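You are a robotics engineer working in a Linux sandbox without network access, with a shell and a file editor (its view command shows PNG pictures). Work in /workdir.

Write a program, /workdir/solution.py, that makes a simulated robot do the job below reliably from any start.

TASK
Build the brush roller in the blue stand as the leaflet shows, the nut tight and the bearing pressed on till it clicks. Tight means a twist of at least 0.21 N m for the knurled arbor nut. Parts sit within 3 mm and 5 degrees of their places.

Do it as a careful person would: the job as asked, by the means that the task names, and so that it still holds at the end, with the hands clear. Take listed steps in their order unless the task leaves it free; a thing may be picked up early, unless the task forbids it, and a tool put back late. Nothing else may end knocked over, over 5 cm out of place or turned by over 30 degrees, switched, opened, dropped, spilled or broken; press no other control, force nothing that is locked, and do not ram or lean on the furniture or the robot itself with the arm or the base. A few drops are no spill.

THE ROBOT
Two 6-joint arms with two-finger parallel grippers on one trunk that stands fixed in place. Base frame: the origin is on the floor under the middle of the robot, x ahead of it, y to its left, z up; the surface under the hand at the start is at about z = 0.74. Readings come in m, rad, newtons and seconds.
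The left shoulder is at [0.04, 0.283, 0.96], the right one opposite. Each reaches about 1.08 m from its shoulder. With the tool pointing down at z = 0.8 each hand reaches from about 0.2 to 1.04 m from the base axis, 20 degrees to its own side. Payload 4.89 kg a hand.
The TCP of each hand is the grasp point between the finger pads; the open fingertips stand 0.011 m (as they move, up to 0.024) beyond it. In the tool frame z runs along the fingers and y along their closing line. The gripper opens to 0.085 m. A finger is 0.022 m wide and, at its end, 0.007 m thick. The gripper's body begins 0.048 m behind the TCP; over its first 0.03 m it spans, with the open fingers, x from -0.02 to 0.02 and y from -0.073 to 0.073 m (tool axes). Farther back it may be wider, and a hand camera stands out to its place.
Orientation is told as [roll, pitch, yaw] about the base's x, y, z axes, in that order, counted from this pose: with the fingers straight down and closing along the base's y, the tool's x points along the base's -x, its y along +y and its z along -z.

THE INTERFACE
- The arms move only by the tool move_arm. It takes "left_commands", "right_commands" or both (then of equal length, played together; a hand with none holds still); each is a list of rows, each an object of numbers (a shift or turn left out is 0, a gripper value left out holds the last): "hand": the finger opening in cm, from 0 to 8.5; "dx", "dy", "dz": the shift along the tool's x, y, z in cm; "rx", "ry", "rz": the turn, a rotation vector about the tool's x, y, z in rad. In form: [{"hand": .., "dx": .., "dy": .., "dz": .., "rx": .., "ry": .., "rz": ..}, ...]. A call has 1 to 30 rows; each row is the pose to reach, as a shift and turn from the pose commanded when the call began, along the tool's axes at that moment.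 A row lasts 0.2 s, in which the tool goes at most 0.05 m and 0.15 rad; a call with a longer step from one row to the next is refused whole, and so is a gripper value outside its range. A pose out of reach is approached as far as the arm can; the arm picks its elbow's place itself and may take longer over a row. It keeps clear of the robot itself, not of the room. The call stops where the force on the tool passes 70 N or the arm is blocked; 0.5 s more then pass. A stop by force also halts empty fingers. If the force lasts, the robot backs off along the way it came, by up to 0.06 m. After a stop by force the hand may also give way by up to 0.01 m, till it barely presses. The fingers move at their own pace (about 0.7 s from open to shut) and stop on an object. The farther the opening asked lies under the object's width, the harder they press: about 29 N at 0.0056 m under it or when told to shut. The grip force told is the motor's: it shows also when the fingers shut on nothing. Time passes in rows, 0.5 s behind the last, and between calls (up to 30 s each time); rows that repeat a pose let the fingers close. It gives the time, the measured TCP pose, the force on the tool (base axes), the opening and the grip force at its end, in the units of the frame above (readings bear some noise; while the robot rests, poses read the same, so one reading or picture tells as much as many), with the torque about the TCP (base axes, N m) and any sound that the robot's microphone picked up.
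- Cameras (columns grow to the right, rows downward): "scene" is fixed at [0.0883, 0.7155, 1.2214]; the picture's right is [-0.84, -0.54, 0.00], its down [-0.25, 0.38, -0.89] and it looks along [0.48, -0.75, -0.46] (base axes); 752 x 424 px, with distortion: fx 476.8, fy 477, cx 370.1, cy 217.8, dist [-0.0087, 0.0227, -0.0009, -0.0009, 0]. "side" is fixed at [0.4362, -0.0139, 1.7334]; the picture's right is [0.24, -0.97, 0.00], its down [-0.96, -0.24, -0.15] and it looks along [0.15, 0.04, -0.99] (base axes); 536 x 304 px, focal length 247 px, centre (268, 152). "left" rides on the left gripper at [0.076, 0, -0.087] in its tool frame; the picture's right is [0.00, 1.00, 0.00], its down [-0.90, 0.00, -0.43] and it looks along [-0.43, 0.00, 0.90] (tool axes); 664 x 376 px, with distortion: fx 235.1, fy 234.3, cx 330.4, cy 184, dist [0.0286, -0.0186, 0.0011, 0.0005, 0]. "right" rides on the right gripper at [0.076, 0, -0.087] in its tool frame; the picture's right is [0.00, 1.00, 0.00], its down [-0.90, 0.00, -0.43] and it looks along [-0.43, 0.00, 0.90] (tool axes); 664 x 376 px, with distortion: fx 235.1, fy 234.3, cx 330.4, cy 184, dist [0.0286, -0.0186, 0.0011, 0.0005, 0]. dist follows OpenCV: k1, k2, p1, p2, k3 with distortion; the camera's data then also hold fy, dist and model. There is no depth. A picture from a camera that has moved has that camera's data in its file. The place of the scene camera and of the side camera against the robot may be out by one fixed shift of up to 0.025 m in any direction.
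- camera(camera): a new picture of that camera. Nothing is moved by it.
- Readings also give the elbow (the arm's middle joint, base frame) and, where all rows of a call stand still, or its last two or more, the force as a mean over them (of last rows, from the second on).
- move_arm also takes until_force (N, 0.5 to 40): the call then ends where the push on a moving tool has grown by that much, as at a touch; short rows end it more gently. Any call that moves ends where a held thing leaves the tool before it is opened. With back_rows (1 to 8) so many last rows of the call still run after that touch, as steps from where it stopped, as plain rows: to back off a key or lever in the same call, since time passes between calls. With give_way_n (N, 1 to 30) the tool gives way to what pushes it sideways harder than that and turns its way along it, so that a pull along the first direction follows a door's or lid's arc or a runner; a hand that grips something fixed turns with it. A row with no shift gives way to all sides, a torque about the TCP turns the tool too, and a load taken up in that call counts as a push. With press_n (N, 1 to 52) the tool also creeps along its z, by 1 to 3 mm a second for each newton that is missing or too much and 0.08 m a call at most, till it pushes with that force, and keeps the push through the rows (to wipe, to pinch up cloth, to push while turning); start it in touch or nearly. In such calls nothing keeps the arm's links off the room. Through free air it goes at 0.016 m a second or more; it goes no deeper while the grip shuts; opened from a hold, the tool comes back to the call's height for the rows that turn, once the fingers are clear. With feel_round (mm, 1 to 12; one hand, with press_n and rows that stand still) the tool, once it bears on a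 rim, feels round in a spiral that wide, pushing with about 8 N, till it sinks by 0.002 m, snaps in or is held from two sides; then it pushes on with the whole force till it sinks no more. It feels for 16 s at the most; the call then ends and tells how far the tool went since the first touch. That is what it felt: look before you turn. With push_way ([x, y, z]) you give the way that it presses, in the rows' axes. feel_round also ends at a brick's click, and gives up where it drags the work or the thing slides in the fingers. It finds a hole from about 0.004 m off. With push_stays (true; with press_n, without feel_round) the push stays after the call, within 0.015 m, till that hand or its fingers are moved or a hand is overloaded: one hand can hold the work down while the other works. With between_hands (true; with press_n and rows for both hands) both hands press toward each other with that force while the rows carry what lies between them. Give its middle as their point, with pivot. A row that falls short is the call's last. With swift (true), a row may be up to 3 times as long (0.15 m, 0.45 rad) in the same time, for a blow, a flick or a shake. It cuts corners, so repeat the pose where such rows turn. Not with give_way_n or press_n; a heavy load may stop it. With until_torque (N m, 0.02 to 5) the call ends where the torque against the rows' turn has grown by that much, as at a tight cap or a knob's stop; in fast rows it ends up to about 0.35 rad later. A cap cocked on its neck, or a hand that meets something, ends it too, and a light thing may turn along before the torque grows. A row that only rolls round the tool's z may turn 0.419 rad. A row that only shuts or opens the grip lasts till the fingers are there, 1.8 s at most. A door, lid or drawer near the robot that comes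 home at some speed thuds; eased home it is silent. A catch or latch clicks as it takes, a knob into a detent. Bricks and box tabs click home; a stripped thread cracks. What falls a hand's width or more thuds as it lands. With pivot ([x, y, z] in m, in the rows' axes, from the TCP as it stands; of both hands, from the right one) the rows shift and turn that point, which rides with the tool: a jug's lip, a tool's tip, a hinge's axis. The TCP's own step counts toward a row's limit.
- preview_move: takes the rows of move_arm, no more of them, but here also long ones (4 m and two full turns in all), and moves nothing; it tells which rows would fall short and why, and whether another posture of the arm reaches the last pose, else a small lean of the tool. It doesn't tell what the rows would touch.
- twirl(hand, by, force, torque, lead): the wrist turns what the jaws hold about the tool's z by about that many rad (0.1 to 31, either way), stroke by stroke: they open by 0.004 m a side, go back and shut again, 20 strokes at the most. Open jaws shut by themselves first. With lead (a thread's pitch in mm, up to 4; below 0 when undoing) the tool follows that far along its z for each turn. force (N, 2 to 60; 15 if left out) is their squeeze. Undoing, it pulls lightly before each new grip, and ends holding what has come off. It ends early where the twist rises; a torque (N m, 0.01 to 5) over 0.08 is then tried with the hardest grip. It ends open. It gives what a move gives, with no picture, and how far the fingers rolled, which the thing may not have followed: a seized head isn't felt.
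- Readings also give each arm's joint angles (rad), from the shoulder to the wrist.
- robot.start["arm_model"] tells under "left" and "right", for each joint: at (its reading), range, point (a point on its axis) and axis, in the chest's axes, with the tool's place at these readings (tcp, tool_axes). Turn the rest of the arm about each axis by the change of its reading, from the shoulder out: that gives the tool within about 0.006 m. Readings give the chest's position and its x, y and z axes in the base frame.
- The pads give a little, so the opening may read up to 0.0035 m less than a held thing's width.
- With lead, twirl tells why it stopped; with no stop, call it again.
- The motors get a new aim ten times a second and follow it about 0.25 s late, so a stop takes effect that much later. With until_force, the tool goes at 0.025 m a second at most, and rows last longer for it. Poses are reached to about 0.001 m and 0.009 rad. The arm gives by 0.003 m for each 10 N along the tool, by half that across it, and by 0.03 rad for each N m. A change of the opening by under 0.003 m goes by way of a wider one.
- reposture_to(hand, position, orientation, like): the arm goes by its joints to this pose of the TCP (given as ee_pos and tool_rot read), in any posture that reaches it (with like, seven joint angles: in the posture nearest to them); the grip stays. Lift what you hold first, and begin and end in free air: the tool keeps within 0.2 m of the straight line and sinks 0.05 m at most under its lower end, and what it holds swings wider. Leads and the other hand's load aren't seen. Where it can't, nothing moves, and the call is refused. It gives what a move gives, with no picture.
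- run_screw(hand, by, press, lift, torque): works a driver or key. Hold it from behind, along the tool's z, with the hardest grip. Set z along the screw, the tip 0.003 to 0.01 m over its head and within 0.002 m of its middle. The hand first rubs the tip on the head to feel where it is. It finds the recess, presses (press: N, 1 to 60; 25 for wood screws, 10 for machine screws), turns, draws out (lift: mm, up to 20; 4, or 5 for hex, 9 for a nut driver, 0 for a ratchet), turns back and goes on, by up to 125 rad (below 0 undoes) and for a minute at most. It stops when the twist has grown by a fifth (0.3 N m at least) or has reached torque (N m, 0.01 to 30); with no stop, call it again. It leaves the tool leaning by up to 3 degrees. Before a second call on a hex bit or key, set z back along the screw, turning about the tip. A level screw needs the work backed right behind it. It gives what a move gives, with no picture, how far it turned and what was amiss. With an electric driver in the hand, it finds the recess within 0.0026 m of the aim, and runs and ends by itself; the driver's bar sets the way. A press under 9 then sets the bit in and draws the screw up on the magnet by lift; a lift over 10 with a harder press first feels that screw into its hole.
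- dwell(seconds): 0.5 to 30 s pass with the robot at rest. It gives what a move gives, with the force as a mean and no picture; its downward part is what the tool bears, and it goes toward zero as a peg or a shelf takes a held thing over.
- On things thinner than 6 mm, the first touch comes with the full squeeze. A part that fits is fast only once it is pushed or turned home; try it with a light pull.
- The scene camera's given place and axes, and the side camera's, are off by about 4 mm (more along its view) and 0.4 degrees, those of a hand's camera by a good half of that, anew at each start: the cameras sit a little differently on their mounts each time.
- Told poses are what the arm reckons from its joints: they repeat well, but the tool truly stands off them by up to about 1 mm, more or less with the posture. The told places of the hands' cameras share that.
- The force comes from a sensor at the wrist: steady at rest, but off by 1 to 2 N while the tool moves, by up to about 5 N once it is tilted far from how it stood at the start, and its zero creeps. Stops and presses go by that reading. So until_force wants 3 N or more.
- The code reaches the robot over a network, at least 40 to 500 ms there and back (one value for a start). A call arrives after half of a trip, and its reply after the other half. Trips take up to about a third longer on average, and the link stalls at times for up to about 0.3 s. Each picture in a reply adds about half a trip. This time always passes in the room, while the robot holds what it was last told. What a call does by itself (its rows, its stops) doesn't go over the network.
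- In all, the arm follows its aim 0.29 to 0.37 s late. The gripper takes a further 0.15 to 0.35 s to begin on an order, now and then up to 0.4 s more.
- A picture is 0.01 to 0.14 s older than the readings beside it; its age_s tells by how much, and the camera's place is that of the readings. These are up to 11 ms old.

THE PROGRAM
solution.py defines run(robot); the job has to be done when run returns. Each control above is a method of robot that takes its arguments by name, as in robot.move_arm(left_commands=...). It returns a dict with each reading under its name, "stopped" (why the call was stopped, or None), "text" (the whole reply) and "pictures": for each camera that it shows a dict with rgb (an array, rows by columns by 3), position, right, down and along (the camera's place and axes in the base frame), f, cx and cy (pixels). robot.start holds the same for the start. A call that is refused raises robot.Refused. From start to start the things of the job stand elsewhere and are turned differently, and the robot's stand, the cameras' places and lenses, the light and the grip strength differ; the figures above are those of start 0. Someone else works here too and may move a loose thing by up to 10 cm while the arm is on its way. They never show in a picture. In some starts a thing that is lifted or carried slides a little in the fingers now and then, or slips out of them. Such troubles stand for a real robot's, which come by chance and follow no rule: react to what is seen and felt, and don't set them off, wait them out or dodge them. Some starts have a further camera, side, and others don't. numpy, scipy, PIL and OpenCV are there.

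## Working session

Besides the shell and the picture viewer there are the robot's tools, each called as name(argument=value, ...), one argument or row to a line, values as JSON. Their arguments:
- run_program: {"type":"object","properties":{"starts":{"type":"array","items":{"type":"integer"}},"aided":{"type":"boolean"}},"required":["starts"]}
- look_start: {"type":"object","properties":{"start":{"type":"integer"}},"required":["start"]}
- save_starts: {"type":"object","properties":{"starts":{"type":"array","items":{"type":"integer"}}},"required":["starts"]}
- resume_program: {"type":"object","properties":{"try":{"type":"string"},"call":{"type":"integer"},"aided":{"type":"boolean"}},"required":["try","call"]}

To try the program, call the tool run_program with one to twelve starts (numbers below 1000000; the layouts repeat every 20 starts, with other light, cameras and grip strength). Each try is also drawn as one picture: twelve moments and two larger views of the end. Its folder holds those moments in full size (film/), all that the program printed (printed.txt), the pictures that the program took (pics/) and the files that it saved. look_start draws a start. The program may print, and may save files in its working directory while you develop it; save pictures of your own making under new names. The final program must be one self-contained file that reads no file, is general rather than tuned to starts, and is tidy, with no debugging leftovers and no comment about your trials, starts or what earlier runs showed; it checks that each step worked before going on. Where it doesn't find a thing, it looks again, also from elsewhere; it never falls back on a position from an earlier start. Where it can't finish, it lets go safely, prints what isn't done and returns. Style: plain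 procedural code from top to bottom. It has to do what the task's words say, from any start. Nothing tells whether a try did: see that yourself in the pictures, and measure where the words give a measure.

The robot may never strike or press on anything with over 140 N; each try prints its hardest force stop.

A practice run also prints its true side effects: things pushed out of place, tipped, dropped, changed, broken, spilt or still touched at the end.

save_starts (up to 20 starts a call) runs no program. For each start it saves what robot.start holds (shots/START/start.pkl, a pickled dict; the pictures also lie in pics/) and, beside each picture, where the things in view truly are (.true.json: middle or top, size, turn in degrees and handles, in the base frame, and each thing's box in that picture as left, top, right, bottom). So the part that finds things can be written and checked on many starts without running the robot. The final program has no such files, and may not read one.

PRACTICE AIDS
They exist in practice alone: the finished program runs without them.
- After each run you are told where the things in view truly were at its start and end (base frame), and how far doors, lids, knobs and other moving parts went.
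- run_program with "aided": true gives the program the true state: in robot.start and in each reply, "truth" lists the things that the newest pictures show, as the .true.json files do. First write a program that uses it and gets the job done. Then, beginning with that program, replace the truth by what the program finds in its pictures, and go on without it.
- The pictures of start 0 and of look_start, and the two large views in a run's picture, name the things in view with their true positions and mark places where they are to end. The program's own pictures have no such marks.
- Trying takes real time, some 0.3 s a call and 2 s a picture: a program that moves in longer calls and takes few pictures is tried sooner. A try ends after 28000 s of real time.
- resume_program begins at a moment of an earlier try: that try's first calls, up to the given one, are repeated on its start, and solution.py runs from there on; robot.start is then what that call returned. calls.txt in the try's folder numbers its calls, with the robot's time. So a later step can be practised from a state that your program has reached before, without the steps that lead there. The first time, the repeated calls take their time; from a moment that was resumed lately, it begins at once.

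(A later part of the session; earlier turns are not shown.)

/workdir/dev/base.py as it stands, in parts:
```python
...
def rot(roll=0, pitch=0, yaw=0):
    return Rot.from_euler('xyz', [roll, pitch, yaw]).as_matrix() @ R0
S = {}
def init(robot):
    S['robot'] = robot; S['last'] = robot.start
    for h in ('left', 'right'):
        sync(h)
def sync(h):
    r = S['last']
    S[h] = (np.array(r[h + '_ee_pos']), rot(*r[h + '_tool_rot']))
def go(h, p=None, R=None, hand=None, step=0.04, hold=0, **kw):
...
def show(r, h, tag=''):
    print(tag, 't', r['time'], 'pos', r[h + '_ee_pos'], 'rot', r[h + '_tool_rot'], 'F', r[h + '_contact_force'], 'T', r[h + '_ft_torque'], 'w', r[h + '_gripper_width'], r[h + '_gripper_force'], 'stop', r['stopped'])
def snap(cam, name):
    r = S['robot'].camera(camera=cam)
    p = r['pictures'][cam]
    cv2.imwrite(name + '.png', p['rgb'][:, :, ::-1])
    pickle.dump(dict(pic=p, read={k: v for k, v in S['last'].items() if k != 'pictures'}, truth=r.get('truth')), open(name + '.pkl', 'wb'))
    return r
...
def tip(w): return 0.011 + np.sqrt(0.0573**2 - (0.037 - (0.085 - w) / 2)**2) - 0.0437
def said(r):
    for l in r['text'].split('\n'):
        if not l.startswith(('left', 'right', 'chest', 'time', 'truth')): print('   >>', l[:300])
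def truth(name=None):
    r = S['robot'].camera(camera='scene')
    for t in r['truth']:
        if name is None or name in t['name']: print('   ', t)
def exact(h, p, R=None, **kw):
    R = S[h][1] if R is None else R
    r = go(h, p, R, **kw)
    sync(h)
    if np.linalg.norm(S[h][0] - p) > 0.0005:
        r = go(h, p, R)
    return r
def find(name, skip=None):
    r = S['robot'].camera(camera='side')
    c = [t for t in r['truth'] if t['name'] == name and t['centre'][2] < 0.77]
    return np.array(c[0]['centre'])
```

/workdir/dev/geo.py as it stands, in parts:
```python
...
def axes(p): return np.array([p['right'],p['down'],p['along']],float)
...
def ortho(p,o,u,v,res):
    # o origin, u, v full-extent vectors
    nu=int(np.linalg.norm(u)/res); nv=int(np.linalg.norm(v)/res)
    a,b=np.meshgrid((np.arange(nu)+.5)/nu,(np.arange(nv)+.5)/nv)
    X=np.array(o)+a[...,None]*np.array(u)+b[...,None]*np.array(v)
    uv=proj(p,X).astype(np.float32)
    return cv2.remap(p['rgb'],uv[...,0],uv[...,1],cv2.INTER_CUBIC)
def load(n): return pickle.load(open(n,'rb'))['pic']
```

```bash
cd /workdir; cut -c1-220 runs/008_start6/printed.txt | head -60; tail -4 runs/008_start6/calls.txt
```

```text
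211.8 [ 0.576 -0.123  0.75 ]
213.4 [ 0.576 -0.123  0.75 ]
215.1 [ 0.576 -0.123  0.75 ]
216.8 [ 0.576 -0.123  0.75 ]
218.5 [ 0.576 -0.123  0.75 ]
220.1 [ 0.576 -0.123  0.75 ]
nylon wheel brush t 225.7 pos [0.576, -0.1232, 0.7621] rot [0.002, -0.002, 0.0] F [0.0, -0.1, -0.3] T [0.0, -0.02, -0.01] w 0.0544 32.3 stop None
0.8935 t 236.4 pos [0.6007, 0.0995, 0.8943] rot [0.002, -0.003, 0.0] F [-0.8, 0.3, 1.5] T [-0.02, 0.02, 0.01] w 0.0544 32.8 stop None
 t 238.6 pos [0.6004, 0.0995, 0.8932] rot [0.002, -0.003, 0.0] F [0.4, -0.4, -0.1] T [0.07, 0.06, 0.01] w 0.0707 0.1 stop None
    {'name': 'nylon wheel brush', 'centre': [0.6, 0.1, 0.883], 'size': [0.055, 0.055, 0.021], 'yaw': -151.0, 'tilt': 0, 'foot_top_z': [0.872, 0.893]}
arbor flange t 255.0 pos [0.5026, -0.0237, 0.7643] rot [-0.002, -0.002, 0.0] F [0.1, -0.1, 0.5] T [0.02, -0.01, -0.01] w 0.0419 32.3 stop None
0.9144637562172847 t 264.4 pos [0.5998, 0.0999, 0.9176] rot [-0.002, -0.002, 0.0] F [0.6, -0.1, 1.1] T [0.05, 0.08, -0.01] w 0.0419 32.4 stop stopped in row 17 (left hand): the force on the tool changed by as much as was
   >> stopped in row 17 (left hand): the force on the tool changed by as much as was asked; the commanded pose now lies on the row's line, as far along as the tool got
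 t 266.8 pos [0.5998, 0.0999, 0.9176] rot [-0.002, -0.002, 0.0] F [0.6, 0.0, 0.3] T [-0.01, 0.08, 0.0] w 0.0572 0.0 stop None
    {'name': 'arbor flange', 'centre': [0.6, 0.1, 0.899], 'size': [0.042, 0.042, 0.011], 'yaw': -121.0, 'tilt': 0, 'foot_top_z': [0.893, 0.904]}
    {'name': 'arbor flange', 'centre': [0.6, 0.1, 0.803], 'size': [0.042, 0.042, 0.011], 'yaw': 87.0, 'tilt': 0, 'foot_top_z': [0.798, 0.809]}
knurled arbor nut t 282.1 pos [0.8101, -0.3152, 0.7654] rot [0.003, 0.002, 0.0] F [0.1, -0.8, -0.3] T [0.07, 0.03, 0.02] w 0.0328 32.9 stop None
0.9225342422372703 t 291.9 pos [0.6008, 0.0996, 0.9415] rot [0.005, -0.001, 0.0] F [0.4, -0.3, -0.4] T [0.04, 0.04, 0.03] w 0.0328 32.7 stop stopped in row 12 (right hand): the force on the tool changed by as much as was
   >> stopped in row 12 (right hand): the force on the tool changed by as much as was asked; the commanded pose now lies on the row's line, as far along as the tool got
    {'name': 'knurled arbor nut', 'centre': [0.6, 0.1, 0.923], 'size': [0.033, 0.033, 0.014], 'yaw': -94.0, 'tilt': 0, 'foot_top_z': [0.916, 0.93]}
roll t 295.9 pos [0.6007, 0.0995, 0.9415] rot [0.004, -0.002, 2.401] F [0.3, -0.3, -0.5] T [0.06, 0.07, 0.0] w 0.0452 0.1 stop None
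-1.815 [4.887, -1.222]
shut t 297.7 pos [0.6004, 0.0993, 0.9415] rot [0.0, 0.0, 2.4] F [0.5, 0.2, -0.2] T [-0.03, 0.09, 0.0] w 0.0324 32.6 stop None
roll t 301.0 pos [0.6004, 0.1002, 0.9398] rot [0.0, 0.002, -2.402] F [0.4, 0.1, -0.5] T [0.02, 0.03, 0.03] w 0.0324 32.3 stop None
2.988 [0.0, -5.934]
    {'name': 'knurled arbor nut', 'centre': [0.6, 0.1, 0.921], 'size': [0.033, 0.033, 0.014], 'yaw': -9.0, 'tilt': 0, 'foot_top_z': [0.914, 0.929]}
roll t 306.2 pos [0.6004, 0.1004, 0.94] rot [-0.002, 0.0, 2.397] F [0.2, -0.5, -0.6] T [0.06, 0.03, 0.01] w 0.0448 0.1 stop None
-1.812 [4.887, -1.222]
shut t 307.7 pos [0.6007, 0.0997, 0.9401] rot [-0.002, 0.0, 2.397] F [-0.2, -0.6, -0.4] T [0.01, 0.0, 0.01] w 0.0328 32.9 stop None
roll t 311.0 pos [0.6004, 0.0997, 0.9387] rot [-0.005, 0.003, -2.4] F [0.6, 0.1, -0.3] T [0.02, 0.08, 0.03] w 0.0328 32.8 stop None
2.985 [0.0, -5.934]
    {'name': 'knurled arbor nut', 'centre': [0.6, 0.1, 0.92], 'size': [0.033, 0.033, 0.014], 'yaw': 76.0, 'tilt': 0, 'foot_top_z': [0.913, 0.927]}
roll t 316.5 pos [0.6004, 0.0999, 0.9388] rot [0.0, 0.0, 2.402] F [0.1, -0.2, -0.6] T [0.03, 0.02, -0.01] w 0.0452 0.1 stop None
-1.815 [4.887, -1.222]
shut t 318.8 pos [0.6004, 0.0998, 0.9387] rot [0.0, 0.0, 2.402] F [-0.3, -0.3, -0.5] T [0.04, -0.02, -0.01] w 0.0328 32.3 stop None
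roll t 323.3 pos [0.6005, 0.1, 0.937] rot [-0.002, 0.002, -2.396] F [0.2, 0.2, -0.2] T [0.01, -0.01, 0.03] w 0.0328 32.4 stop None
2.983 [0.0, -5.934]
    {'name': 'knurled arbor nut', 'centre': [0.6, 0.1, 0.918], 'size': [0.033, 0.033, 0.014], 'yaw': 161.0, 'tilt': 0, 'foot_top_z': [0.911, 0.925]}
roll t 328.6 pos [0.6005, 0.1, 0.9366] rot [-0.002, -0.003, 2.401] F [-0.2, 0.0, -0.3] T [0.0, -0.01, 0.0] w 0.0452 0.1 stop None
-1.815 [4.887, -1.222]
shut t 330.7 pos [0.6005, 0.0999, 0.9367] rot [-0.002, -0.003, 2.4] F [-0.3, -0.6, -0.2] T [0.05, 0.01, 0.0] w 0.0328 33.1 stop None
roll t 334.5 pos [0.6003, 0.0999, 0.9353] rot [-0.004, 0.0, -2.396] F [0.3, 0.3, -0.1] T [0.01, 0.08, 0.04] w 0.0328 33.0 stop None
2.981 [0.0, -5.934]
    {'name': 'knurled arbor nut', 'centre': [0.6, 0.1, 0.917], 'size': [0.033, 0.033, 0.014], 'yaw': -114.0, 'tilt': 0, 'foot_top_z': [0.91, 0.924]}
roll t 339.7 pos [0.6003, 0.0999, 0.9355] rot [0.0, 0.003, 2.403] F [0.1, -0.5, -0.7] T [0.07, 0.02, 0.01] w 0.0448 0.0 stop None
-1.817 [4.887, -1.222]
shut t 341.9 pos [0.6005, 0.0997, 0.9354] rot [-0.002, -0.003, 2.404] F [-0.4, 0.3, 0.1] T [-0.02, 0.0, 0.01] w 0.0324 33.0 stop None
roll t 345.3 pos [0.6, 0.0999, 0.934] rot [-0.003, 0.002, -2.398] F [0.0, 0.1, -0.5] T [0.04, 0.01, 0.04] w 0.0324 32.4 stop None
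2.985 [0.0, -5.934]
    {'name': 'knurled arbor nut', 'centre': [0.6, 0.1, 0.915], 'size': [0.033, 0.033, 0.014], 'yaw': -29.0, 'tilt': 0, 'foot_top_z': [0.908, 0.922]}
roll t 350.6 pos [0.6004, 0.1, 0.9341] rot [0.002, 0.0, 2.403] F [-0.2, -0.1, -0.8] T [0.01, -0.02, 0.0] w 0.0455 0.1 stop None
-1.817 [4.887, -1.222]
shut t 352.3 pos [0.6003, 0.0999, 0.934] rot [0.002, 0.0, 2.401] F [-0.3, -0.8, -0.5] T [0.04, 0.03, 0.01] w 0.032 33.1 stop None
roll t 356.4 pos [0.6001, 0.1001, 0.9326] rot [0.0, 0.002, -2.396] F [0.4, 0.0, -0.4] T [0.07, 0.02, 0.04] w 0.032 32.6 stop None
2.985 [0.0, -5.934]
    {'name': 'knurled arbor nut', 'centre': [0.6, 0.1, 0.914], 'size': [0.033, 0.033, 0.014], 'yaw': 56.0, 'tilt': 0, 'foot_top_z': [0.907, 0.921]}
roll t 361.6 pos [0.6006, 0.0996, 0.9332] rot [0.0, -0.005, 2.401] F [-0.1, -0.6, -0.4] T [0.1, -0.02, -0.02] w 0.0452 0.1 stop None
-1.819 [4.887, -1.222]
shut t 363.9 pos [0.6003, 0.0995, 0.9326] rot [-0.002, -0.004, 2.401] F [0.3, -0.2, -0.7] T [0.07, 0.03, -0.01] w 0.0324 32.5 stop None
roll t 369.1 pos [0.6002, 0.1001, 0.9309] rot [-0.002, -0.002, -2.4] F [0.1, -0.1, -0.6] T [0.01, -0.01, 0.04] w 0.0324 33.2 stop None
213 376.2 s move_arm
214 379.8 s move_arm
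215 380.1 s camera
216 380.5 s camera
```

```bash
cd /workdir; cat dev/base.py > solution.py; cat >> solution.py <<'EOF'
def run(robot):
    init(robot)
    h = 'right'
    def roll(a, dz=0, step=0.4, hold=0, **kw):
        n = int(np.ceil(abs(a) / step))
        r = robot.move_arm(right_commands=[dict(rz=a * i / n, dz=100 * dz * i / n) for i in list(range(1, n + 1)) + [n] * hold], **kw)
        S['last'] = r; sync(h); show(r, h, 'roll'); said(r)
        return r
    for i in range(14):
        r = roll(0.02, hold=2)
        if r['right_ft_torque'][2] < -0.38: break
    truth('nut')
    r = go(h, hand=0.05); show(r, h); said(r); truth('nut')
    go(h, [0.6, 0.1, 1.0])
    go(h, [0.691, -0.093, 1.0], rot(), hand=0.052)
    exact(h, [0.691, -0.093, 0.81]); snap(h, 'b0')
    x, y, _ = find('ball bearing')
    exact(h, [x, y, 0.742 + tip(0.032)], step=0.01)
    r = go(h, hand=0.0); show(r, h); snap(h, 'b1')
    go(h, [x, y, 1.0])
    exact(h, [0.6, 0.1, 0.97]); snap(h, 'b2')
    r = go(h, [0.6, 0.1, 0.94], step=0.002, until_force=5); show(r, h); said(r); truth('bearing'); snap(h, 'b3')
    for i in range(16):
        r = go(h, S[h][0] - [0, 0, 0.0015], hold=2); show(r, h); said(r)
        if 'heard' in r['text'] or r['right_contact_force'][2] > 45: break
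    truth('bearing'); snap(h, 'b4')
EOF
```

```text
(no output)
```

resume_program(
  try="008_start6",
  call=216,
  aided=true,
)

```text
start 6: the program ran to its end; ended at 452 s after 50 calls; force stops 0; side effects: roller nut is still touched; roller bearing is still touched; picture: runs/009_start6/film.png
truly, at the start (base frame, m): arbor middle [0.67, 0.26, 0.839], turned -78.0 degrees; arbor flange middle [0.503, -0.024, 0.745], turned -121.0 degrees; steel wheel brush middle [0.442, -0.322, 0.75], turned 100.0 degrees; spacer ring middle [0.696, 0.178, 0.745], turned -85.0 degrees; brass wheel brush middle [0.754, 0.095, 0.75], turned 126.0 degrees; spacer ring middle [0.744, 0.301, 0.745], turned 82.0 degrees; nylon wheel brush middle [0.509, -0.148, 0.75], turned -148.0 degrees; arbor flange middle [0.568, 0.398, 0.745], turned 88.0 degrees; knurled arbor nut middle [0.81, -0.315, 0.747], turned -94.0 degrees; ball bearing middle [0.691, -0.093, 0.745], turned 50.0 degrees; leaflet middle [0.931, 0.079, 0.873], turned -89.0 degrees
truly, at the end (base frame, m): arbor middle [0.6, 0.1, 0.849], turned -93.0 degrees; arbor flange middle [0.6, 0.1, 0.898], turned -127.0 degrees; steel wheel brush middle [0.6, 0.1, 0.819], turned 100.0 degrees; spacer ring middle [0.6, 0.1, 0.835], turned -86.0 degrees; brass wheel brush middle [0.6, 0.1, 0.851], turned 118.0 degrees; spacer ring middle [0.6, 0.1, 0.867], turned 75.0 degrees; nylon wheel brush middle [0.6, 0.1, 0.883], turned -157.0 degrees; arbor flange middle [0.6, 0.1, 0.803], turned 84.0 degrees; knurled arbor nut middle [0.6, 0.1, 0.911], turned -102.0 degrees; ball bearing middle [0.6, 0.1, 0.927], turned 46.0 degrees; leaflet middle [0.931, 0.079, 0.873], turned -89.0 degrees
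and): the force on the tool changed by as much as was asked; the commanded pose now lies on the row's line, as far along as the tool got
    {'name': 'ball bearing', 'centre': [0.6, 0.1, 0.927], 'size': [0.032, 0.032, 0.01], 'yaw': 50.0, 'tilt': 0, 'foot_top_z': [0.922, 0.932]}
 t 428.3 pos [0.6002, 0.1002, 0.9476] rot [0.002, -0.002, 0.002] F [0.8, -0.2, 2.5] T [0.09, 0.0, 0.04] w 0.0317 32.8 stop None
 t 429.8 pos [0.6003, 0.1003, 0.9476] rot [0.002, -0.002, 0.002] F [0.3, -0.6, 4.5] T [0.08, 0.05, 0.04] w 0.0317 32.7 stop None
 t 431.3 pos [0.6003, 0.1003, 0.9476] rot [0.002, -0.002, 0.002] F [0.0, -0.9, 8.4] T [0.07, 0.04, 0.03] w 0.0317 33.6 stop None
 t 432.8 pos [0.6001, 0.1001, 0.9476] rot [0.002, -0.004, 0.002] F [0.7, -0.1, 10.0] T [0.07, -0.02, 0.04] w 0.0317 32.4 stop None
 t 434.4 pos [0.6003, 0.1003, 0.9476] rot [0.002, -0.004, 0.002] F [-1.0, -1.2, 12.2] T [0.03, -0.01, 0.04] w 0.0317 32.8 stop None
 t 435.9 pos [0.6003, 0.1002, 0.9476] rot [0.003, -0.007, 0.004] F [0.2, -0.8, 14.9] T [0.05, 0.01, 0.06] w 0.0317 33.0 stop None
 t 437.4 pos [0.6003, 0.1002, 0.9475] rot [0.005, -0.007, 0.004] F [-0.3, -1.1, 17.0] T [0.07, -0.06, 0.06] w 0.0317 32.2 stop None
 t 438.9 pos [0.6004, 0.1002, 0.9462] rot [0.005, -0.007, 0.004] F [-1.2, -1.7, 18.7] T [0.09, -0.1, 0.07] w 0.0311 32.9 stop None
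 t 440.4 pos [0.6004, 0.1, 0.9456] rot [0.005, -0.008, 0.004] F [-1.0, -1.6, 19.5] T [0.05, -0.04, 0.09] w 0.0311 32.5 stop None
 t 441.9 pos [0.6003, 0.1002, 0.9445] rot [0.005, -0.008, 0.004] F [-1.1, -1.8, 21.2] T [0.01, 0.0, 0.1] w 0.0311 32.4 stop None
 t 443.5 pos [0.6004, 0.1, 0.9427] rot [0.005, -0.008, 0.004] F [-1.4, -1.4, 20.7] T [-0.01, -0.05, 0.08] w 0.0308 33.2 stop None
 t 445.0 pos [0.6006, 0.1002, 0.9421] rot [0.005, -0.008, 0.004] F [-1.4, -1.8, 22.1] T [-0.01, -0.01, 0.1] w 0.0308 33.2 stop None
 t 446.5 pos [0.6006, 0.1, 0.9405] rot [0.003, -0.008, 0.004] F [-1.5, -1.7, 22.7] T [-0.04, -0.01, 0.09] w 0.0308 32.8 stop None
 t 448.2 pos [0.6006, 0.1, 0.9405] rot [0.003, -0.008, 0.004] F [-2.0, -1.8, 25.0] T [-0.1, -0.01, 0.08] w 0.0308 33.0 stop None
 t 449.7 pos [0.6006, 0.1, 0.9405] rot [0.001, -0.008, 0.004] F [-2.6, -2.3, 28.8] T [-0.12, 0.01, 0.09] w 0.0308 33.1 stop None
 t 451.2 pos [0.6006, 0.1, 0.9405] rot [0.003, -0.008, 0.004] F [-2.8, -2.7, 30.9] T [-0.11, 0.04, 0.08] w 0.0308 33.4 stop None
    {'name': 'ball bearing', 'centre': [0.6, 0.1, 0.927], 'size': [0.032, 0.032, 0.01], 'yaw': 46.0, 'tilt': 0, 'foot_top_z': [0.922, 0.932]}
```

```bash
cd /workdir; cut -c1-200 runs/009_start6/printed.txt | head -32; tail -24 runs/009_start6/calls.txt | tr '\n' ';'
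```

```text
roll t 382.1 pos [0.6001, 0.1002, 0.9298] rot [-0.002, -0.002, -1.758] F [0.4, -0.4, -0.2] T [0.06, 0.03, 0.04] w 0.0328 32.5 stop None
roll t 383.6 pos [0.6001, 0.1002, 0.9298] rot [-0.001, -0.002, -1.78] F [0.1, -0.5, 0.0] T [0.07, 0.03, 0.03] w 0.0328 31.9 stop None
roll t 385.1 pos [0.6001, 0.1001, 0.9298] rot [-0.002, -0.001, -1.798] F [-0.2, -0.9, -0.5] T [0.12, 0.0, 0.05] w 0.0328 32.6 stop None
roll t 386.6 pos [0.6001, 0.1001, 0.9298] rot [-0.002, -0.002, -1.822] F [-0.5, -0.2, -0.5] T [0.05, -0.05, 0.05] w 0.0328 33.2 stop None
roll t 388.2 pos [0.6001, 0.1002, 0.9298] rot [-0.001, -0.002, -1.838] F [-0.1, 0.1, -0.4] T [0.05, 0.03, 0.09] w 0.0328 32.9 stop None
roll t 389.7 pos [0.6001, 0.1002, 0.9298] rot [-0.002, -0.002, -1.855] F [0.2, -0.5, -0.4] T [0.08, 0.04, 0.12] w 0.0328 32.5 stop None
roll t 391.2 pos [0.6001, 0.1002, 0.9298] rot [0.0, -0.002, -1.882] F [-0.3, -0.3, -0.6] T [0.07, -0.05, 0.1] w 0.0324 32.4 stop None
roll t 392.8 pos [0.6001, 0.1002, 0.9298] rot [0.0, -0.002, -1.897] F [0.3, -0.5, -0.3] T [0.07, 0.05, 0.09] w 0.0324 32.6 stop None
roll t 394.3 pos [0.6001, 0.1002, 0.9298] rot [0.0, -0.002, -1.92] F [0.2, -0.6, 0.0] T [0.09, 0.03, 0.02] w 0.0324 32.3 stop None
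roll t 395.9 pos [0.6001, 0.1002, 0.9298] rot [0.0, -0.002, -1.941] F [0.2, -0.5, -0.6] T [0.09, 0.02, 0.08] w 0.0324 32.9 stop None
roll t 397.4 pos [0.6001, 0.1002, 0.9298] rot [0.0, -0.002, -1.957] F [-0.2, -0.5, -0.4] T [0.07, -0.02, 0.07] w 0.032 32.8 stop None
roll t 398.9 pos [0.6001, 0.1002, 0.9298] rot [0.0, -0.001, -1.981] F [-0.1, -0.2, -0.2] T [0.05, -0.02, 0.12] w 0.032 33.1 stop None
roll t 400.4 pos [0.6001, 0.1002, 0.9298] rot [0.0, -0.002, -1.997] F [-0.2, 0.4, -0.4] T [-0.04, -0.01, 0.09] w 0.032 32.8 stop None
roll t 402.0 pos [0.6001, 0.1002, 0.9298] rot [0.0, -0.002, -2.021] F [0.3, -0.2, -0.2] T [0.03, 0.03, 0.1] w 0.032 32.9 stop None
    {'name': 'knurled arbor nut', 'centre': [0.6, 0.1, 0.911], 'size': [0.033, 0.033, 0.014], 'yaw': -102.0, 'tilt': 0, 'foot_top_z': [0.904, 0.918]}
 t 403.9 pos [0.6001, 0.1002, 0.9298] rot [0.0, -0.002, -2.021] F [0.1, -0.3, -0.1] T [0.06, 0.02, -0.02] w 0.0504 0.0 stop None
    {'name': 'knurled arbor nut', 'centre': [0.6, 0.1, 0.911], 'size': [0.033, 0.033, 0.014], 'yaw': -102.0, 'tilt': 0, 'foot_top_z': [0.904, 0.918]}
 t 415.9 pos [0.691, -0.0931, 0.7656] rot [0.002, 0.0, 0.002] F [-0.3, -0.6, 0.0] T [0.09, -0.01, -0.01] w 0.0317 33.0 stop None
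 t 425.9 pos [0.6003, 0.1003, 0.9476] rot [0.002, -0.002, 0.002] F [0.6, -0.2, -1.3] T [0.08, -0.03, 0.03] w 0.0317 32.5 stop stopped in row 15 (right hand): the force on the tool changed by as much a
   >> heard: snap
   >> stopped in row 15 (right hand): the force on the tool changed by as much as was asked; the commanded pose now lies on the row's line, as far along as the tool got
    {'name': 'ball bearing', 'centre': [0.6, 0.1, 0.927], 'size': [0.032, 0.032, 0.01], 'yaw': 50.0, 'tilt': 0, 'foot_top_z': [0.922, 0.932]}
 t 428.3 pos [0.6002, 0.1002, 0.9476] rot [0.002, -0.002, 0.002] F [0.8, -0.2, 2.5] T [0.09, 0.0, 0.04] w 0.0317 32.8 stop None
 t 429.8 pos [0.6003, 0.1003, 0.9476] rot [0.002, -0.002, 0.002] F [0.3, -0.6, 4.5] T [0.08, 0.05, 0.04] w 0.0317 32.7 stop None
 t 431.3 pos [0.6003, 0.1003, 0.9476] rot [0.002, -0.002, 0.002] F [0.0, -0.9, 8.4] T [0.07, 0.04, 0.03] w 0.0317 33.6 stop None
 t 432.8 pos [0.6001, 0.1001, 0.9476] rot [0.002, -0.004, 0.002] F [0.7, -0.1, 10.0] T [0.07, -0.02, 0.04] w 0.0317 32.4 stop None
 t 434.4 pos [0.6003, 0.1003, 0.9476] rot [0.002, -0.004, 0.002] F [-1.0, -1.2, 12.2] T [0.03, -0.01, 0.04] w 0.0317 32.8 stop None
 t 435.9 pos [0.6003, 0.1002, 0.9476] rot [0.003, -0.007, 0.004] F [0.2, -0.8, 14.9] T [0.05, 0.01, 0.06] w 0.0317 33.0 stop None
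 t 437.4 pos [0.6003, 0.1002, 0.9475] rot [0.005, -0.007, 0.004] F [-0.3, -1.1, 17.0] T [0.07, -0.06, 0.06] w 0.0317 32.2 stop None
 t 438.9 pos [0.6004, 0.1002, 0.9462] rot [0.005, -0.007, 0.004] F [-1.2, -1.7, 18.7] T [0.09, -0.1, 0.07] w 0.0311 32.9 stop None
 t 440.4 pos [0.6004, 0.1, 0.9456] rot [0.005, -0.008, 0.004] F [-1.0, -1.6, 19.5] T [0.05, -0.04, 0.09] w 0.0311 32.5 stop None
 t 441.9 pos [0.6003, 0.1002, 0.9445] rot [0.005, -0.008, 0.004] F [-1.1, -1.8, 21.2] T [0.01, 0.0, 0.1] w 0.0311 32.4 stop None
243 420.6 s move_arm;244 421.7 s move_arm;245 421.9 s camera;246 425.9 s move_arm;247 426.2 s camera;248 426.6 s camera;249 428.3 s move_arm;250 429.8 s move_arm;251 431.3 s move_arm;252 432.8 s move_arm;253 434.4 s move_arm;254 435.9 s move_arm;255 437.4 s move_arm;256 438.9 s move_arm;257 440.4 s move_arm;258 441.9 s move_arm;259 443.5 s move_arm;260 445.0 s move_arm;261 446.5 s move_arm;262 448.2 s move_arm;263 449.7 s move_arm;264 451.2 s move_arm;265 451.5 s camera;266 451.9 s camera;
```

```bash
cd /workdir; cat dev/base.py > solution.py; cat >> solution.py <<'EOF'
def run(robot):
    init(robot)
    h = 'right'
    def roll(a, dz=0, step=0.4, hold=0, **kw):
        n = int(np.ceil(abs(a) / step))
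        r = robot.move_arm(right_commands=[dict(rz=a * i / n, dz=100 * dz * i / n) for i in list(range(1, n + 1)) + [n] * hold], **kw)
        S['last'] = r; sync(h); show(r, h, 'roll'); said(r)
        return r
    r = go(h, hand=0.045); show(r, h, 'open')
    roll(-2.0)
    r = go(h, hand=0.0); show(r, h, 'shut'); truth('nut')
    for i in range(30):
        r = roll(0.06, hold=2)
        if i % 5 == 4: truth('nut')
        if r['right_ft_torque'][2] > 0.5: break
    truth('nut')
    r = go(h, hand=0.05); show(r, h); said(r); truth('nut')
EOF
```

```text
(no output)
```

resume_program(
  try="008_start6",
  call=216,
  aided=true,
)

```text
start 6: the program ran to its end; ended at 438 s after 43 calls; force stops 0; side effects: none; picture: runs/010_start6/film.png
truly, at the start (base frame, m): arbor middle [0.67, 0.26, 0.839], turned -78.0 degrees; arbor flange middle [0.503, -0.024, 0.745], turned -121.0 degrees; steel wheel brush middle [0.442, -0.322, 0.75], turned 100.0 degrees; spacer ring middle [0.696, 0.178, 0.745], turned -85.0 degrees; brass wheel brush middle [0.754, 0.095, 0.75], turned 126.0 degrees; spacer ring middle [0.744, 0.301, 0.745], turned 82.0 degrees; nylon wheel brush middle [0.509, -0.148, 0.75], turned -148.0 degrees; arbor flange middle [0.568, 0.398, 0.745], turned 88.0 degrees; knurled arbor nut middle [0.81, -0.315, 0.747], turned -94.0 degrees; ball bearing middle [0.691, -0.093, 0.745], turned 50.0 degrees; leaflet middle [0.931, 0.079, 0.873], turned -89.0 degrees
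truly, at the end (base frame, m): arbor middle [0.6, 0.1, 0.849], turned -93.0 degrees; arbor flange middle [0.6, 0.1, 0.898], turned -140.0 degrees; steel wheel brush middle [0.6, 0.1, 0.819], turned 97.0 degrees; spacer ring middle [0.6, 0.1, 0.835], turned -91.0 degrees; brass wheel brush middle [0.6, 0.1, 0.851], turned 111.0 degrees; spacer ring middle [0.6, 0.1, 0.867], turned 66.0 degrees; nylon wheel brush middle [0.6, 0.1, 0.882], turned -168.0 degrees; arbor flange middle [0.6, 0.1, 0.803], turned 83.0 degrees; knurled arbor nut middle [0.6, 0.1, 0.911], turned -127.0 degrees; ball bearing middle [0.691, -0.093, 0.745], turned 50.0 degrees; leaflet middle [0.931, 0.079, 0.873], turned -89.0 degrees
 0.032 32.8 stop None
roll t 417.4 pos [0.6, 0.1002, 0.9296] rot [0.0, -0.002, -0.869] F [1.0, -1.2, -0.3] T [0.03, -0.03, 0.45] w 0.032 33.3 stop None
roll t 418.9 pos [0.5998, 0.1004, 0.9296] rot [0.0, -0.002, -0.932] F [-1.0, 0.2, -0.5] T [0.05, -0.07, 0.44] w 0.0324 32.2 stop None
    {'name': 'knurled arbor nut', 'centre': [0.6, 0.1, 0.911], 'size': [0.033, 0.033, 0.014], 'yaw': -123.0, 'tilt': 0, 'foot_top_z': [0.904, 0.918]}
roll t 420.8 pos [0.5999, 0.1003, 0.9295] rot [0.0, -0.002, -0.988] F [0.1, -0.6, 0.0] T [0.08, 0.0, 0.43] w 0.0328 33.0 stop None
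roll t 422.4 pos [0.5999, 0.1004, 0.9295] rot [0.0, -0.002, -1.05] F [-0.1, -0.1, -0.4] T [0.04, -0.01, 0.35] w 0.0328 32.6 stop None
roll t 423.9 pos [0.5998, 0.1004, 0.9295] rot [0.0, -0.002, -1.112] F [-0.5, -0.4, -0.2] T [0.07, -0.08, 0.31] w 0.0328 32.5 stop None
roll t 425.4 pos [0.5998, 0.1004, 0.9295] rot [0.0, -0.002, -1.176] F [-0.5, -0.1, -0.1] T [0.03, -0.08, 0.27] w 0.0328 32.3 stop None
roll t 426.9 pos [0.5999, 0.1004, 0.9295] rot [0.0, -0.002, -1.23] F [0.0, -0.5, -0.5] T [0.08, 0.01, 0.25] w 0.0328 32.8 stop None
    {'name': 'knurled arbor nut', 'centre': [0.6, 0.1, 0.911], 'size': [0.033, 0.033, 0.014], 'yaw': -125.0, 'tilt': 0, 'foot_top_z': [0.904, 0.918]}
roll t 428.8 pos [0.5999, 0.1005, 0.9295] rot [0.0, -0.002, -1.295] F [-0.7, -0.2, -0.6] T [0.05, -0.1, 0.17] w 0.0324 33.3 stop None
roll t 430.4 pos [0.5999, 0.1005, 0.9295] rot [0.0, -0.002, -1.355] F [-0.3, -0.1, -0.3] T [0.02, -0.04, 0.12] w 0.032 32.5 stop None
roll t 432.0 pos [0.5999, 0.1005, 0.9295] rot [0.0, -0.002, -1.412] F [-0.5, -0.3, 0.0] T [0.09, -0.08, 0.37] w 0.032 32.8 stop None
roll t 433.6 pos [0.5999, 0.1007, 0.9295] rot [0.0, -0.002, -1.466] F [-0.6, -0.1, -0.2] T [0.06, -0.1, 0.48] w 0.032 32.8 stop None
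roll t 435.1 pos [0.5999, 0.1007, 0.9295] rot [0.0, -0.002, -1.526] F [-0.2, -0.6, -0.2] T [0.09, -0.05, 0.45] w 0.0324 33.3 stop None
    {'name': 'knurled arbor nut', 'centre': [0.6, 0.1, 0.911], 'size': [0.033, 0.033, 0.014], 'yaw': -127.0, 'tilt': 0, 'foot_top_z': [0.904, 0.918]}
    {'name': 'knurled arbor nut', 'centre': [0.6, 0.1, 0.911], 'size': [0.033, 0.033, 0.014], 'yaw': -127.0, 'tilt': 0, 'foot_top_z': [0.904, 0.918]}
 t 437.4 pos [0.5999, 0.1007, 0.9295] rot [0.0, -0.002, -1.539] F [-0.6, -0.7, -0.3] T [0.1, -0.09, 0.0] w 0.0497 0.1 stop None
    {'name': 'knurled arbor nut', 'centre': [0.6, 0.1, 0.911], 'size': [0.033, 0.033, 0.014], 'yaw': -127.0, 'tilt': 0, 'foot_top_z': [0.904, 0.918]}
```

```bash
cd /workdir; ls runs; cut -c1-170 runs/010_start6/printed.txt | head -24
```

```text
002_start1
003_start6
004_start6
005_start6
006_start6
007_start6
008_start6
009_start6
010_start6
open t 382.1 pos [0.6, 0.1002, 0.9299] rot [-0.002, -0.002, -1.742] F [0.4, -0.3, -0.3] T [0.04, 0.05, 0.01] w 0.0448 0.0 stop None
roll t 384.0 pos [0.5998, 0.1, 0.9298] rot [0.0, -0.002, 0.256] F [-0.4, -0.1, -0.2] T [0.02, -0.05, 0.01] w 0.0448 0.1 stop None
shut t 386.6 pos [0.5998, 0.1001, 0.9299] rot [0.0, -0.002, 0.255] F [-0.2, -0.2, -0.5] T [0.03, -0.01, -0.01] w 0.032 33.0 stop None
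    {'name': 'knurled arbor nut', 'centre': [0.6, 0.1, 0.911], 'size': [0.033, 0.033, 0.014], 'yaw': -92.0, 'tilt': 0, 'foot_top_z': [0.904, 0.918]}
roll t 388.8 pos [0.5998, 0.1, 0.9299] rot [0.0, -0.002, 0.203] F [0.1, -0.1, -0.4] T [0.0, 0.01, 0.04] w 0.032 32.8 stop None
roll t 390.3 pos [0.5998, 0.1001, 0.9298] rot [0.0, -0.001, 0.146] F [-0.2, -0.2, -0.3] T [0.05, 0.0, 0.09] w 0.032 33.5 stop None
roll t 391.9 pos [0.5997, 0.1001, 0.9298] rot [0.0, -0.002, 0.084] F [0.3, -0.5, -0.3] T [0.12, 0.05, 0.13] w 0.032 32.8 stop None
roll t 393.4 pos [0.5997, 0.1001, 0.9298] rot [0.0, -0.002, 0.024] F [-0.2, -0.3, -0.3] T [0.05, 0.01, 0.15] w 0.032 33.0 stop None
roll t 394.9 pos [0.5997, 0.1001, 0.9298] rot [0.0, -0.002, -0.033] F [-0.1, -0.5, -0.5] T [0.09, -0.01, 0.21] w 0.032 32.7 stop None
    {'name': 'knurled arbor nut', 'centre': [0.6, 0.1, 0.911], 'size': [0.033, 0.033, 0.014], 'yaw': -107.0, 'tilt': 0, 'foot_top_z': [0.904, 0.918]}
roll t 396.8 pos [0.5997, 0.1001, 0.9298] rot [0.0, -0.002, -0.092] F [-0.3, -0.3, -0.4] T [0.06, -0.02, 0.21] w 0.032 33.1 stop None
roll t 398.4 pos [0.5996, 0.1002, 0.9298] rot [0.0, -0.002, -0.15] F [0.0, 0.1, -0.2] T [-0.01, 0.01, 0.28] w 0.032 33.2 stop None
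roll t 399.9 pos [0.5996, 0.1002, 0.9298] rot [0.0, -0.002, -0.208] F [0.0, -0.3, -0.1] T [0.04, 0.0, 0.36] w 0.032 32.6 stop None
roll t 401.4 pos [0.5995, 0.1002, 0.9297] rot [0.0, -0.002, -0.27] F [0.0, 0.3, -0.2] T [-0.01, 0.04, 0.36] w 0.0324 32.3 stop None
roll t 402.9 pos [0.5995, 0.1003, 0.9297] rot [0.0, -0.002, -0.33] F [-0.3, -0.3, -0.3] T [0.07, -0.04, 0.37] w 0.0324 32.8 stop None
    {'name': 'knurled arbor nut', 'centre': [0.6, 0.1, 0.911], 'size': [0.033, 0.033, 0.014], 'yaw': -118.0, 'tilt': 0, 'foot_top_z': [0.904, 0.918]}
roll t 404.8 pos [0.5995, 0.1003, 0.9297] rot [0.0, -0.002, -0.391] F [-0.2, -0.3, -0.7] T [0.07, -0.03, 0.35] w 0.0328 32.1 stop None
roll t 406.3 pos [0.5993, 0.1004, 0.9297] rot [0.0, -0.002, -0.449] F [0.4, -0.3, -0.4] T [0.08, 0.07, 0.32] w 0.0328 32.6 stop None
roll t 407.9 pos [0.5996, 0.1003, 0.9297] rot [0.0, -0.002, -0.513] F [0.1, 0.1, -0.4] T [0.03, -0.03, 0.3] w 0.0328 32.6 stop None
roll t 409.4 pos [0.5996, 0.1004, 0.9297] rot [0.0, -0.002, -0.574] F [0.0, -0.2, -0.7] T [0.07, -0.03, 0.25] w 0.0328 32.6 stop None
roll t 410.9 pos [0.5995, 0.1004, 0.9297] rot [0.0, -0.002, -0.634] F [-0.1, -0.6, -0.2] T [0.11, -0.01, 0.23] w 0.0328 32.9 stop None
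    {'name': 'knurled arbor nut', 'centre': [0.6, 0.1, 0.911], 'size': [0.033, 0.033, 0.014], 'yaw': -121.0, 'tilt': 0, 'foot_top_z': [0.904, 0.918]}
roll t 412.8 pos [0.5995, 0.1005, 0.9297] rot [0.0, -0.002, -0.693] F [-0.3, -0.3, -0.2] T [0.08, -0.05, 0.18] w 0.0324 32.8 stop None
roll t 414.3 pos [0.5996, 0.1005, 0.9297] rot [0.0, -0.002, -0.757] F [0.1, -0.2, -0.4] T [0.04, 0.0, 0.08] w 0.032 32.3 stop None
```

```bash
cd /workdir; python3 - <<'EOF'
import sys; sys.path.insert(0,'dev')
from geo import *
import pickle
from scipy.spatial.transform import Rotation as Rot
L=[('runs/005_start6/fl0',0.568,0.398,0.7507),('runs/006_start6/p0_0',0.442,-0.322,0.761),('runs/006_start6/p1_0',0.696,0.178,0.7507),('runs/006_start6/p2_0',0.754,0.095,0.761),('runs/006_start6/p6_0',0.81,-0.315,0.754),('runs/009_start6/b0',0.691,-0.093,0.75)]
L2=[('runs/005_start6/fl1',0.568,0.398,0.7507),('runs/006_start6/p0_1',0.442,-0.322,0.761),('runs/006_start6/p1_1',0.696,0.178,0.7507),('runs/006_start6/p2_1',0.754,0.095,0.761),('runs/006_start6/p6_1',0.81,-0.315,0.754),('runs/009_start6/b1',0.691,-0.093,0.75)]
rows=[]
for LL in (L,L2):
    ims=[]
    for n,x,y,z in LL:
        p=load(n+'.pkl'); im=ortho(p,[x+0.032,y+0.032,z],[0,-0.064,0],[-0.064,0,0],0.0002).copy()
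        for k in range(-30,31,5): cv2.line(im,(160+k*5,0),(160+k*5,8 if k%10 else 14),(0,255,0),1); cv2.line(im,(0,160+k*5),(8 if k%10 else 14,160+k*5),(0,255,0),1)
        ims.append(im[:318,:318])
    rows.append(np.hstack(ims))
cv2.imwrite('pics/a.png',np.vstack(rows)[:,:,::-1])
for n in ('runs/005_start6/fl0','runs/006_start6/p0_0','runs/004_start6/end0','runs/003_start6/leaf0'):
    d=pickle.load(open(n+'.pkl','rb')); p=d['pic']; r=d['read']; h='left' if 'fl' in n or 'leaf' in n else 'right'
    R=Rot.from_euler('xyz',r[h+'_tool_rot']).as_matrix()@np.diag([-1,1,-1])
    print((R.T@(p['position']-r[h+'_ee_pos'])).round(4),(axes(p)@R).round(4).tolist(),p['age_s'])
EOF
```

```text
[ 0.0761  0.     -0.0867] [[-0.0012, 1.0, -0.0016], [-0.9021, -0.0018, -0.4314], [-0.4315, 0.0009, 0.9021]] 0.079
[ 0.0757  0.0001 -0.0866] [[0.0001, 1.0, 0.0002], [-0.902, 0.0002, -0.4316], [-0.4316, -0.0001, 0.902]] 0.074
[ 0.0763  0.0001 -0.0865] [[-0.0012, 1.0001, -0.0003], [-0.9013, -0.0012, -0.4331], [-0.4331, -0.0001, 0.9014]] 0.09
[ 0.0758  0.0002 -0.0867] [[-0.0012, 1.0, -0.0004], [-0.9026, -0.0012, -0.4306], [-0.4306, -0.0002, 0.9026]] 0.088
```

View /workdir/pics/a.png

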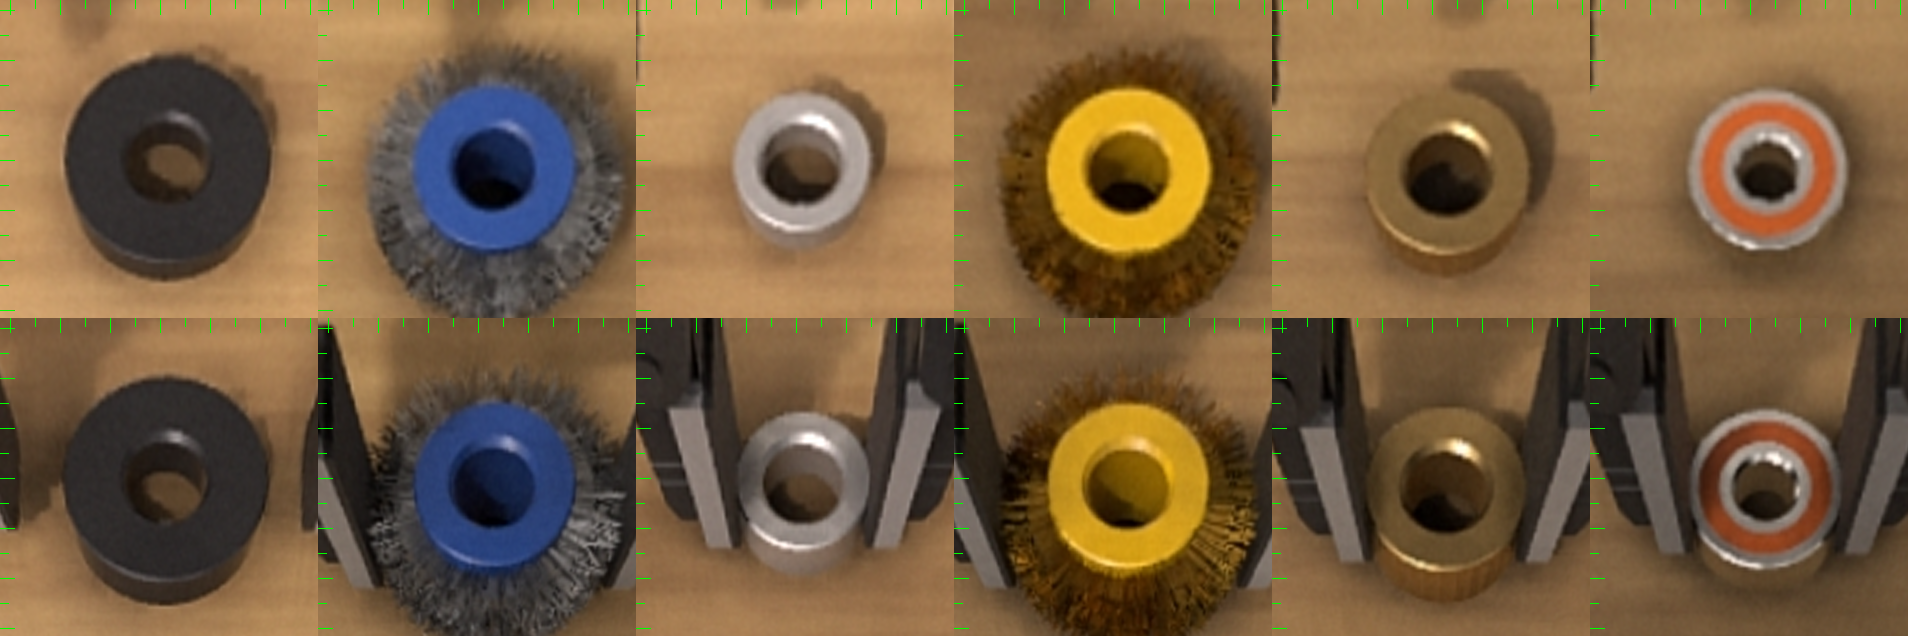

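save_starts(
  starts=[20,21,22,23,24,25,26,27,28,29,30,31,32,33,34,35,36,37,38,39],
)

```text
shots/20: start.pkl, pics/000_scene.true.json, pics/000_right.true.json, pics/000_left.true.json, pics/000_side.true.json
shots/21: start.pkl, pics/000_scene.true.json, pics/000_right.true.json, pics/000_left.true.json, pics/000_side.true.json
shots/22: start.pkl, pics/000_scene.true.json, pics/000_right.true.json, pics/000_left.true.json, pics/000_side.true.json
shots/23: start.pkl, pics/000_scene.true.json, pics/000_right.true.json, pics/000_left.true.json, pics/000_side.true.json
shots/24: start.pkl, pics/000_scene.true.json, pics/000_right.true.json, pics/000_left.true.json, pics/000_side.true.json
shots/25: start.pkl, pics/000_scene.true.json, pics/000_right.true.json, pics/000_left.true.json, pics/000_side.true.json
shots/26: start.pkl, pics/000_scene.true.json, pics/000_right.true.json, pics/000_left.true.json, pics/000_side.true.json
shots/27: start.pkl, pics/000_scene.true.json, pics/000_right.true.json, pics/000_left.true.json, pics/000_side.true.json
shots/28: start.pkl, pics/000_scene.true.json, pics/000_right.true.json, pics/000_left.true.json, pics/000_side.true.json
shots/29: start.pkl, pics/000_scene.true.json, pics/000_right.true.json, pics/000_left.true.json, pics/000_side.true.json
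shots/30: start.pkl, pics/000_scene.true.json, pics/000_right.true.json, pics/000_left.true.json, pics/000_side.true.json
shots/31: start.pkl, pics/000_scene.true.json, pics/000_right.true.json, pics/000_left.true.json, pics/000_side.true.json
shots/32: start.pkl, pics/000_scene.true.json, pics/000_right.true.json, pics/000_left.true.json, pics/000_side.true.json
shots/33: start.pkl, pics/000_scene.true.json, pics/000_right.true.json, pics/000_left.true.json, pics/000_side.true.json
shots/34: start.pkl, pics/000_scene.true.json, pics/000_right.true.json, pics/000_left.true.json, pics/000_side.true.json
shots/35: start.pkl, pics/000_scene.true.json, pics/000_right.true.json, pics/000_left.true.json, pics/000_side.true.json
shots/36: start.pkl, pics/000_scene.true.json, pics/000_right.true.json, pics/000_left.true.json, pics/000_side.true.json
shots/37: start.pkl, pics/000_scene.true.json, pics/000_right.true.json, pics/000_left.true.json, pics/000_side.true.json
shots/38: start.pkl, pics/000_scene.true.json, pics/000_right.true.json, pics/000_left.true.json, pics/000_side.true.json
shots/39: start.pkl, pics/000_scene.true.json, pics/000_right.true.json, pics/000_left.true.json, pics/000_side.true.json
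```

```bash
cd /workdir; python3 - <<'EOF'
import sys; sys.path.insert(0,'dev')
from geo import *
rows=[]
for s in range(40):
    st=pickle.load(open(f'shots/{s}/start.pkl','rb'))
    o=[]
    for c in ('left','right'):
        g=st['pictures'][c]['rgb'].astype(np.float32)
        roi=g[20:200,100:560]
        med=np.median(roi.reshape(-1,3),0)
        gg=g.mean(2); noise=np.median(np.abs(cv2.Laplacian(gg,cv2.CV_32F))[330:370,290:370])
        sharp=np.percentile(np.hypot(cv2.Sobel(gg,cv2.CV_32F,1,0),cv2.Sobel(gg,cv2.CV_32F,0,1))[200:300,180:480],99)/med.mean()
        o.append(f'{med.astype(int)} n{noise:.1f} s{sharp:.1f}')
    print(s,*o,'side' in st['pictures'], st['pictures']['left']['f'], st['pictures']['left']['dist'][:2])
EOF
```

```text
0 [132 105  74] n3.0 s2.4 [105  88  63] n2.7 s2.9 True 235.1 [ 0.0286 -0.0186]
1 [173 135  86] n2.0 s2.6 [150 117  78] n1.3 s2.1 True 235.1 [ 0.0286 -0.0186]
2 [157 125  78] n3.3 s2.4 [136 110  75] n5.3 s2.4 True 235.1 [ 0.0286 -0.0186]
3 [150 121  86] n4.7 s2.3 [131 103  74] n2.3 s3.8 True 235.1 [ 0.0286 -0.0186]
4 [110  82  53] n6.0 s2.4 [124  99  69] n2.0 s2.5 True 235.1 [ 0.0286 -0.0186]
5 [156 130  90] n2.7 s2.4 [119  99  68] n3.7 s1.9 True 235.1 [ 0.0286 -0.0186]
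6 [194 149 102] n3.3 s3.5 [146 116  80] n3.0 s2.7 True 235.1 [ 0.0286 -0.0186]
7 [161 123  77] n1.3 s2.1 [130  98  62] n3.0 s3.0 True 235.1 [ 0.0286 -0.0186]
8 [131 105  76] n3.0 s3.7 [114  90  63] n2.3 s2.5 True 235.1 [ 0.0286 -0.0186]
9 [157 127  84] n5.3 s1.7 [135 106  69] n1.3 s2.8 True 235.1 [ 0.0286 -0.0186]
10 [152 113  74] n2.0 s2.0 [106  76  52] n1.7 s2.3 True 235.1 [ 0.0286 -0.0186]
11 [148 122  85] n3.0 s4.1 [128  99  68] n1.3 s2.6 True 235.1 [ 0.0286 -0.0186]
12 [151 116  80] n4.0 s2.4 [149 120  87] n3.7 s2.1 True 235.1 [ 0.0286 -0.0186]
13 [137 109  74] n5.3 s1.9 [153 123  85] n3.3 s2.1 True 235.1 [ 0.0286 -0.0186]
14 [171 144 103] n3.0 s2.0 [126 101  72] n1.3 s2.2 True 235.1 [ 0.0286 -0.0186]
15 [129  97  62] n1.7 s2.5 [120  91  60] n4.0 s2.9 True 235.1 [ 0.0286 -0.0186]
16 [133 100  63] n1.7 s2.1 [128 100  66] n4.7 s3.4 True 235.1 [ 0.0286 -0.0186]
17 [174 142  94] n3.3 s2.6 [146 112  73] n4.0 s2.5 True 235.1 [ 0.0286 -0.0186]
18 [148 116  80] n3.0 s2.9 [123  97  67] n1.7 s2.2 True 235.1 [ 0.0286 -0.0186]
19 [182 145  95] n3.7 s4.0 [134 105  67] n2.7 s2.1 True 235.1 [ 0.0286 -0.0186]
20 [138 108  75] n3.7 s2.7 [104  78  52] n4.3 s2.8 True 235.1 [ 0.0286 -0.0186]
21 [164 133  91] n2.7 s2.0 [137 106  72] n3.7 s2.6 True 235.1 [ 0.0286 -0.0186]
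22 [132 109  74] n2.3 s2.4 [89 67 45] n2.0 s3.8 True 235.1 [ 0.0286 -0.0186]
23 [148 120  83] n3.7 s2.9 [134 106  72] n3.0 s3.2 True 235.1 [ 0.0286 -0.0186]
24 [132 101  62] n2.0 s2.8 [111  84  55] n2.0 s2.8 True 235.1 [ 0.0286 -0.0186]
25 [140 111  76] n3.7 s2.6 [109  89  63] n2.0 s2.8 True 235.1 [ 0.0286 -0.0186]
26 [118  92  59] n2.7 s2.7 [102  81  55] n1.7 s2.0 True 235.1 [ 0.0286 -0.0186]
27 [161 127  88] n3.3 s2.1 [119  96  67] n4.7 s2.1 True 235.1 [ 0.0286 -0.0186]
28 [147 117  80] n2.7 s2.6 [154 120  81] n2.7 s2.4 True 235.1 [ 0.0286 -0.0186]
29 [154 123  86] n4.7 s3.4 [125  95  66] n4.0 s2.3 True 235.1 [ 0.0286 -0.0186]
30 [143 113  78] n4.3 s2.7 [121  97  68] n2.3 s2.7 True 235.1 [ 0.0286 -0.0186]
31 [157 121  79] n2.3 s2.8 [135 105  71] n1.7 s2.4 True 235.1 [ 0.0286 -0.0186]
32 [130 102  67] n5.0 s2.4 [122  99  69] n2.0 s1.5 True 235.1 [ 0.0286 -0.0186]
33 [147 117  81] n6.0 s2.6 [144 115  81] n3.3 s2.2 True 235.1 [ 0.0286 -0.0186]
34 [142 108  65] n2.7 s3.1 [128  97  60] n2.3 s2.5 True 235.1 [ 0.0286 -0.0186]
35 [151 117  84] n2.0 s2.5 [91 73 54] n5.0 s3.1 True 235.1 [ 0.0286 -0.0186]
36 [164 131  90] n2.0 s1.8 [112  84  57] n4.7 s2.6 True 235.1 [ 0.0286 -0.0186]
37 [136 110  80] n2.0 s2.7 [151 125  95] n3.0 s3.2 True 235.1 [ 0.0286 -0.0186]
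38 [119  89  59] n3.0 s3.0 [101  84  60] n2.3 s2.9 True 235.1 [ 0.0286 -0.0186]
39 [112  90  64] n7.3 s3.4 [100  85  63] n4.0 s2.3 True 235.1 [ 0.0286 -0.0186]
```

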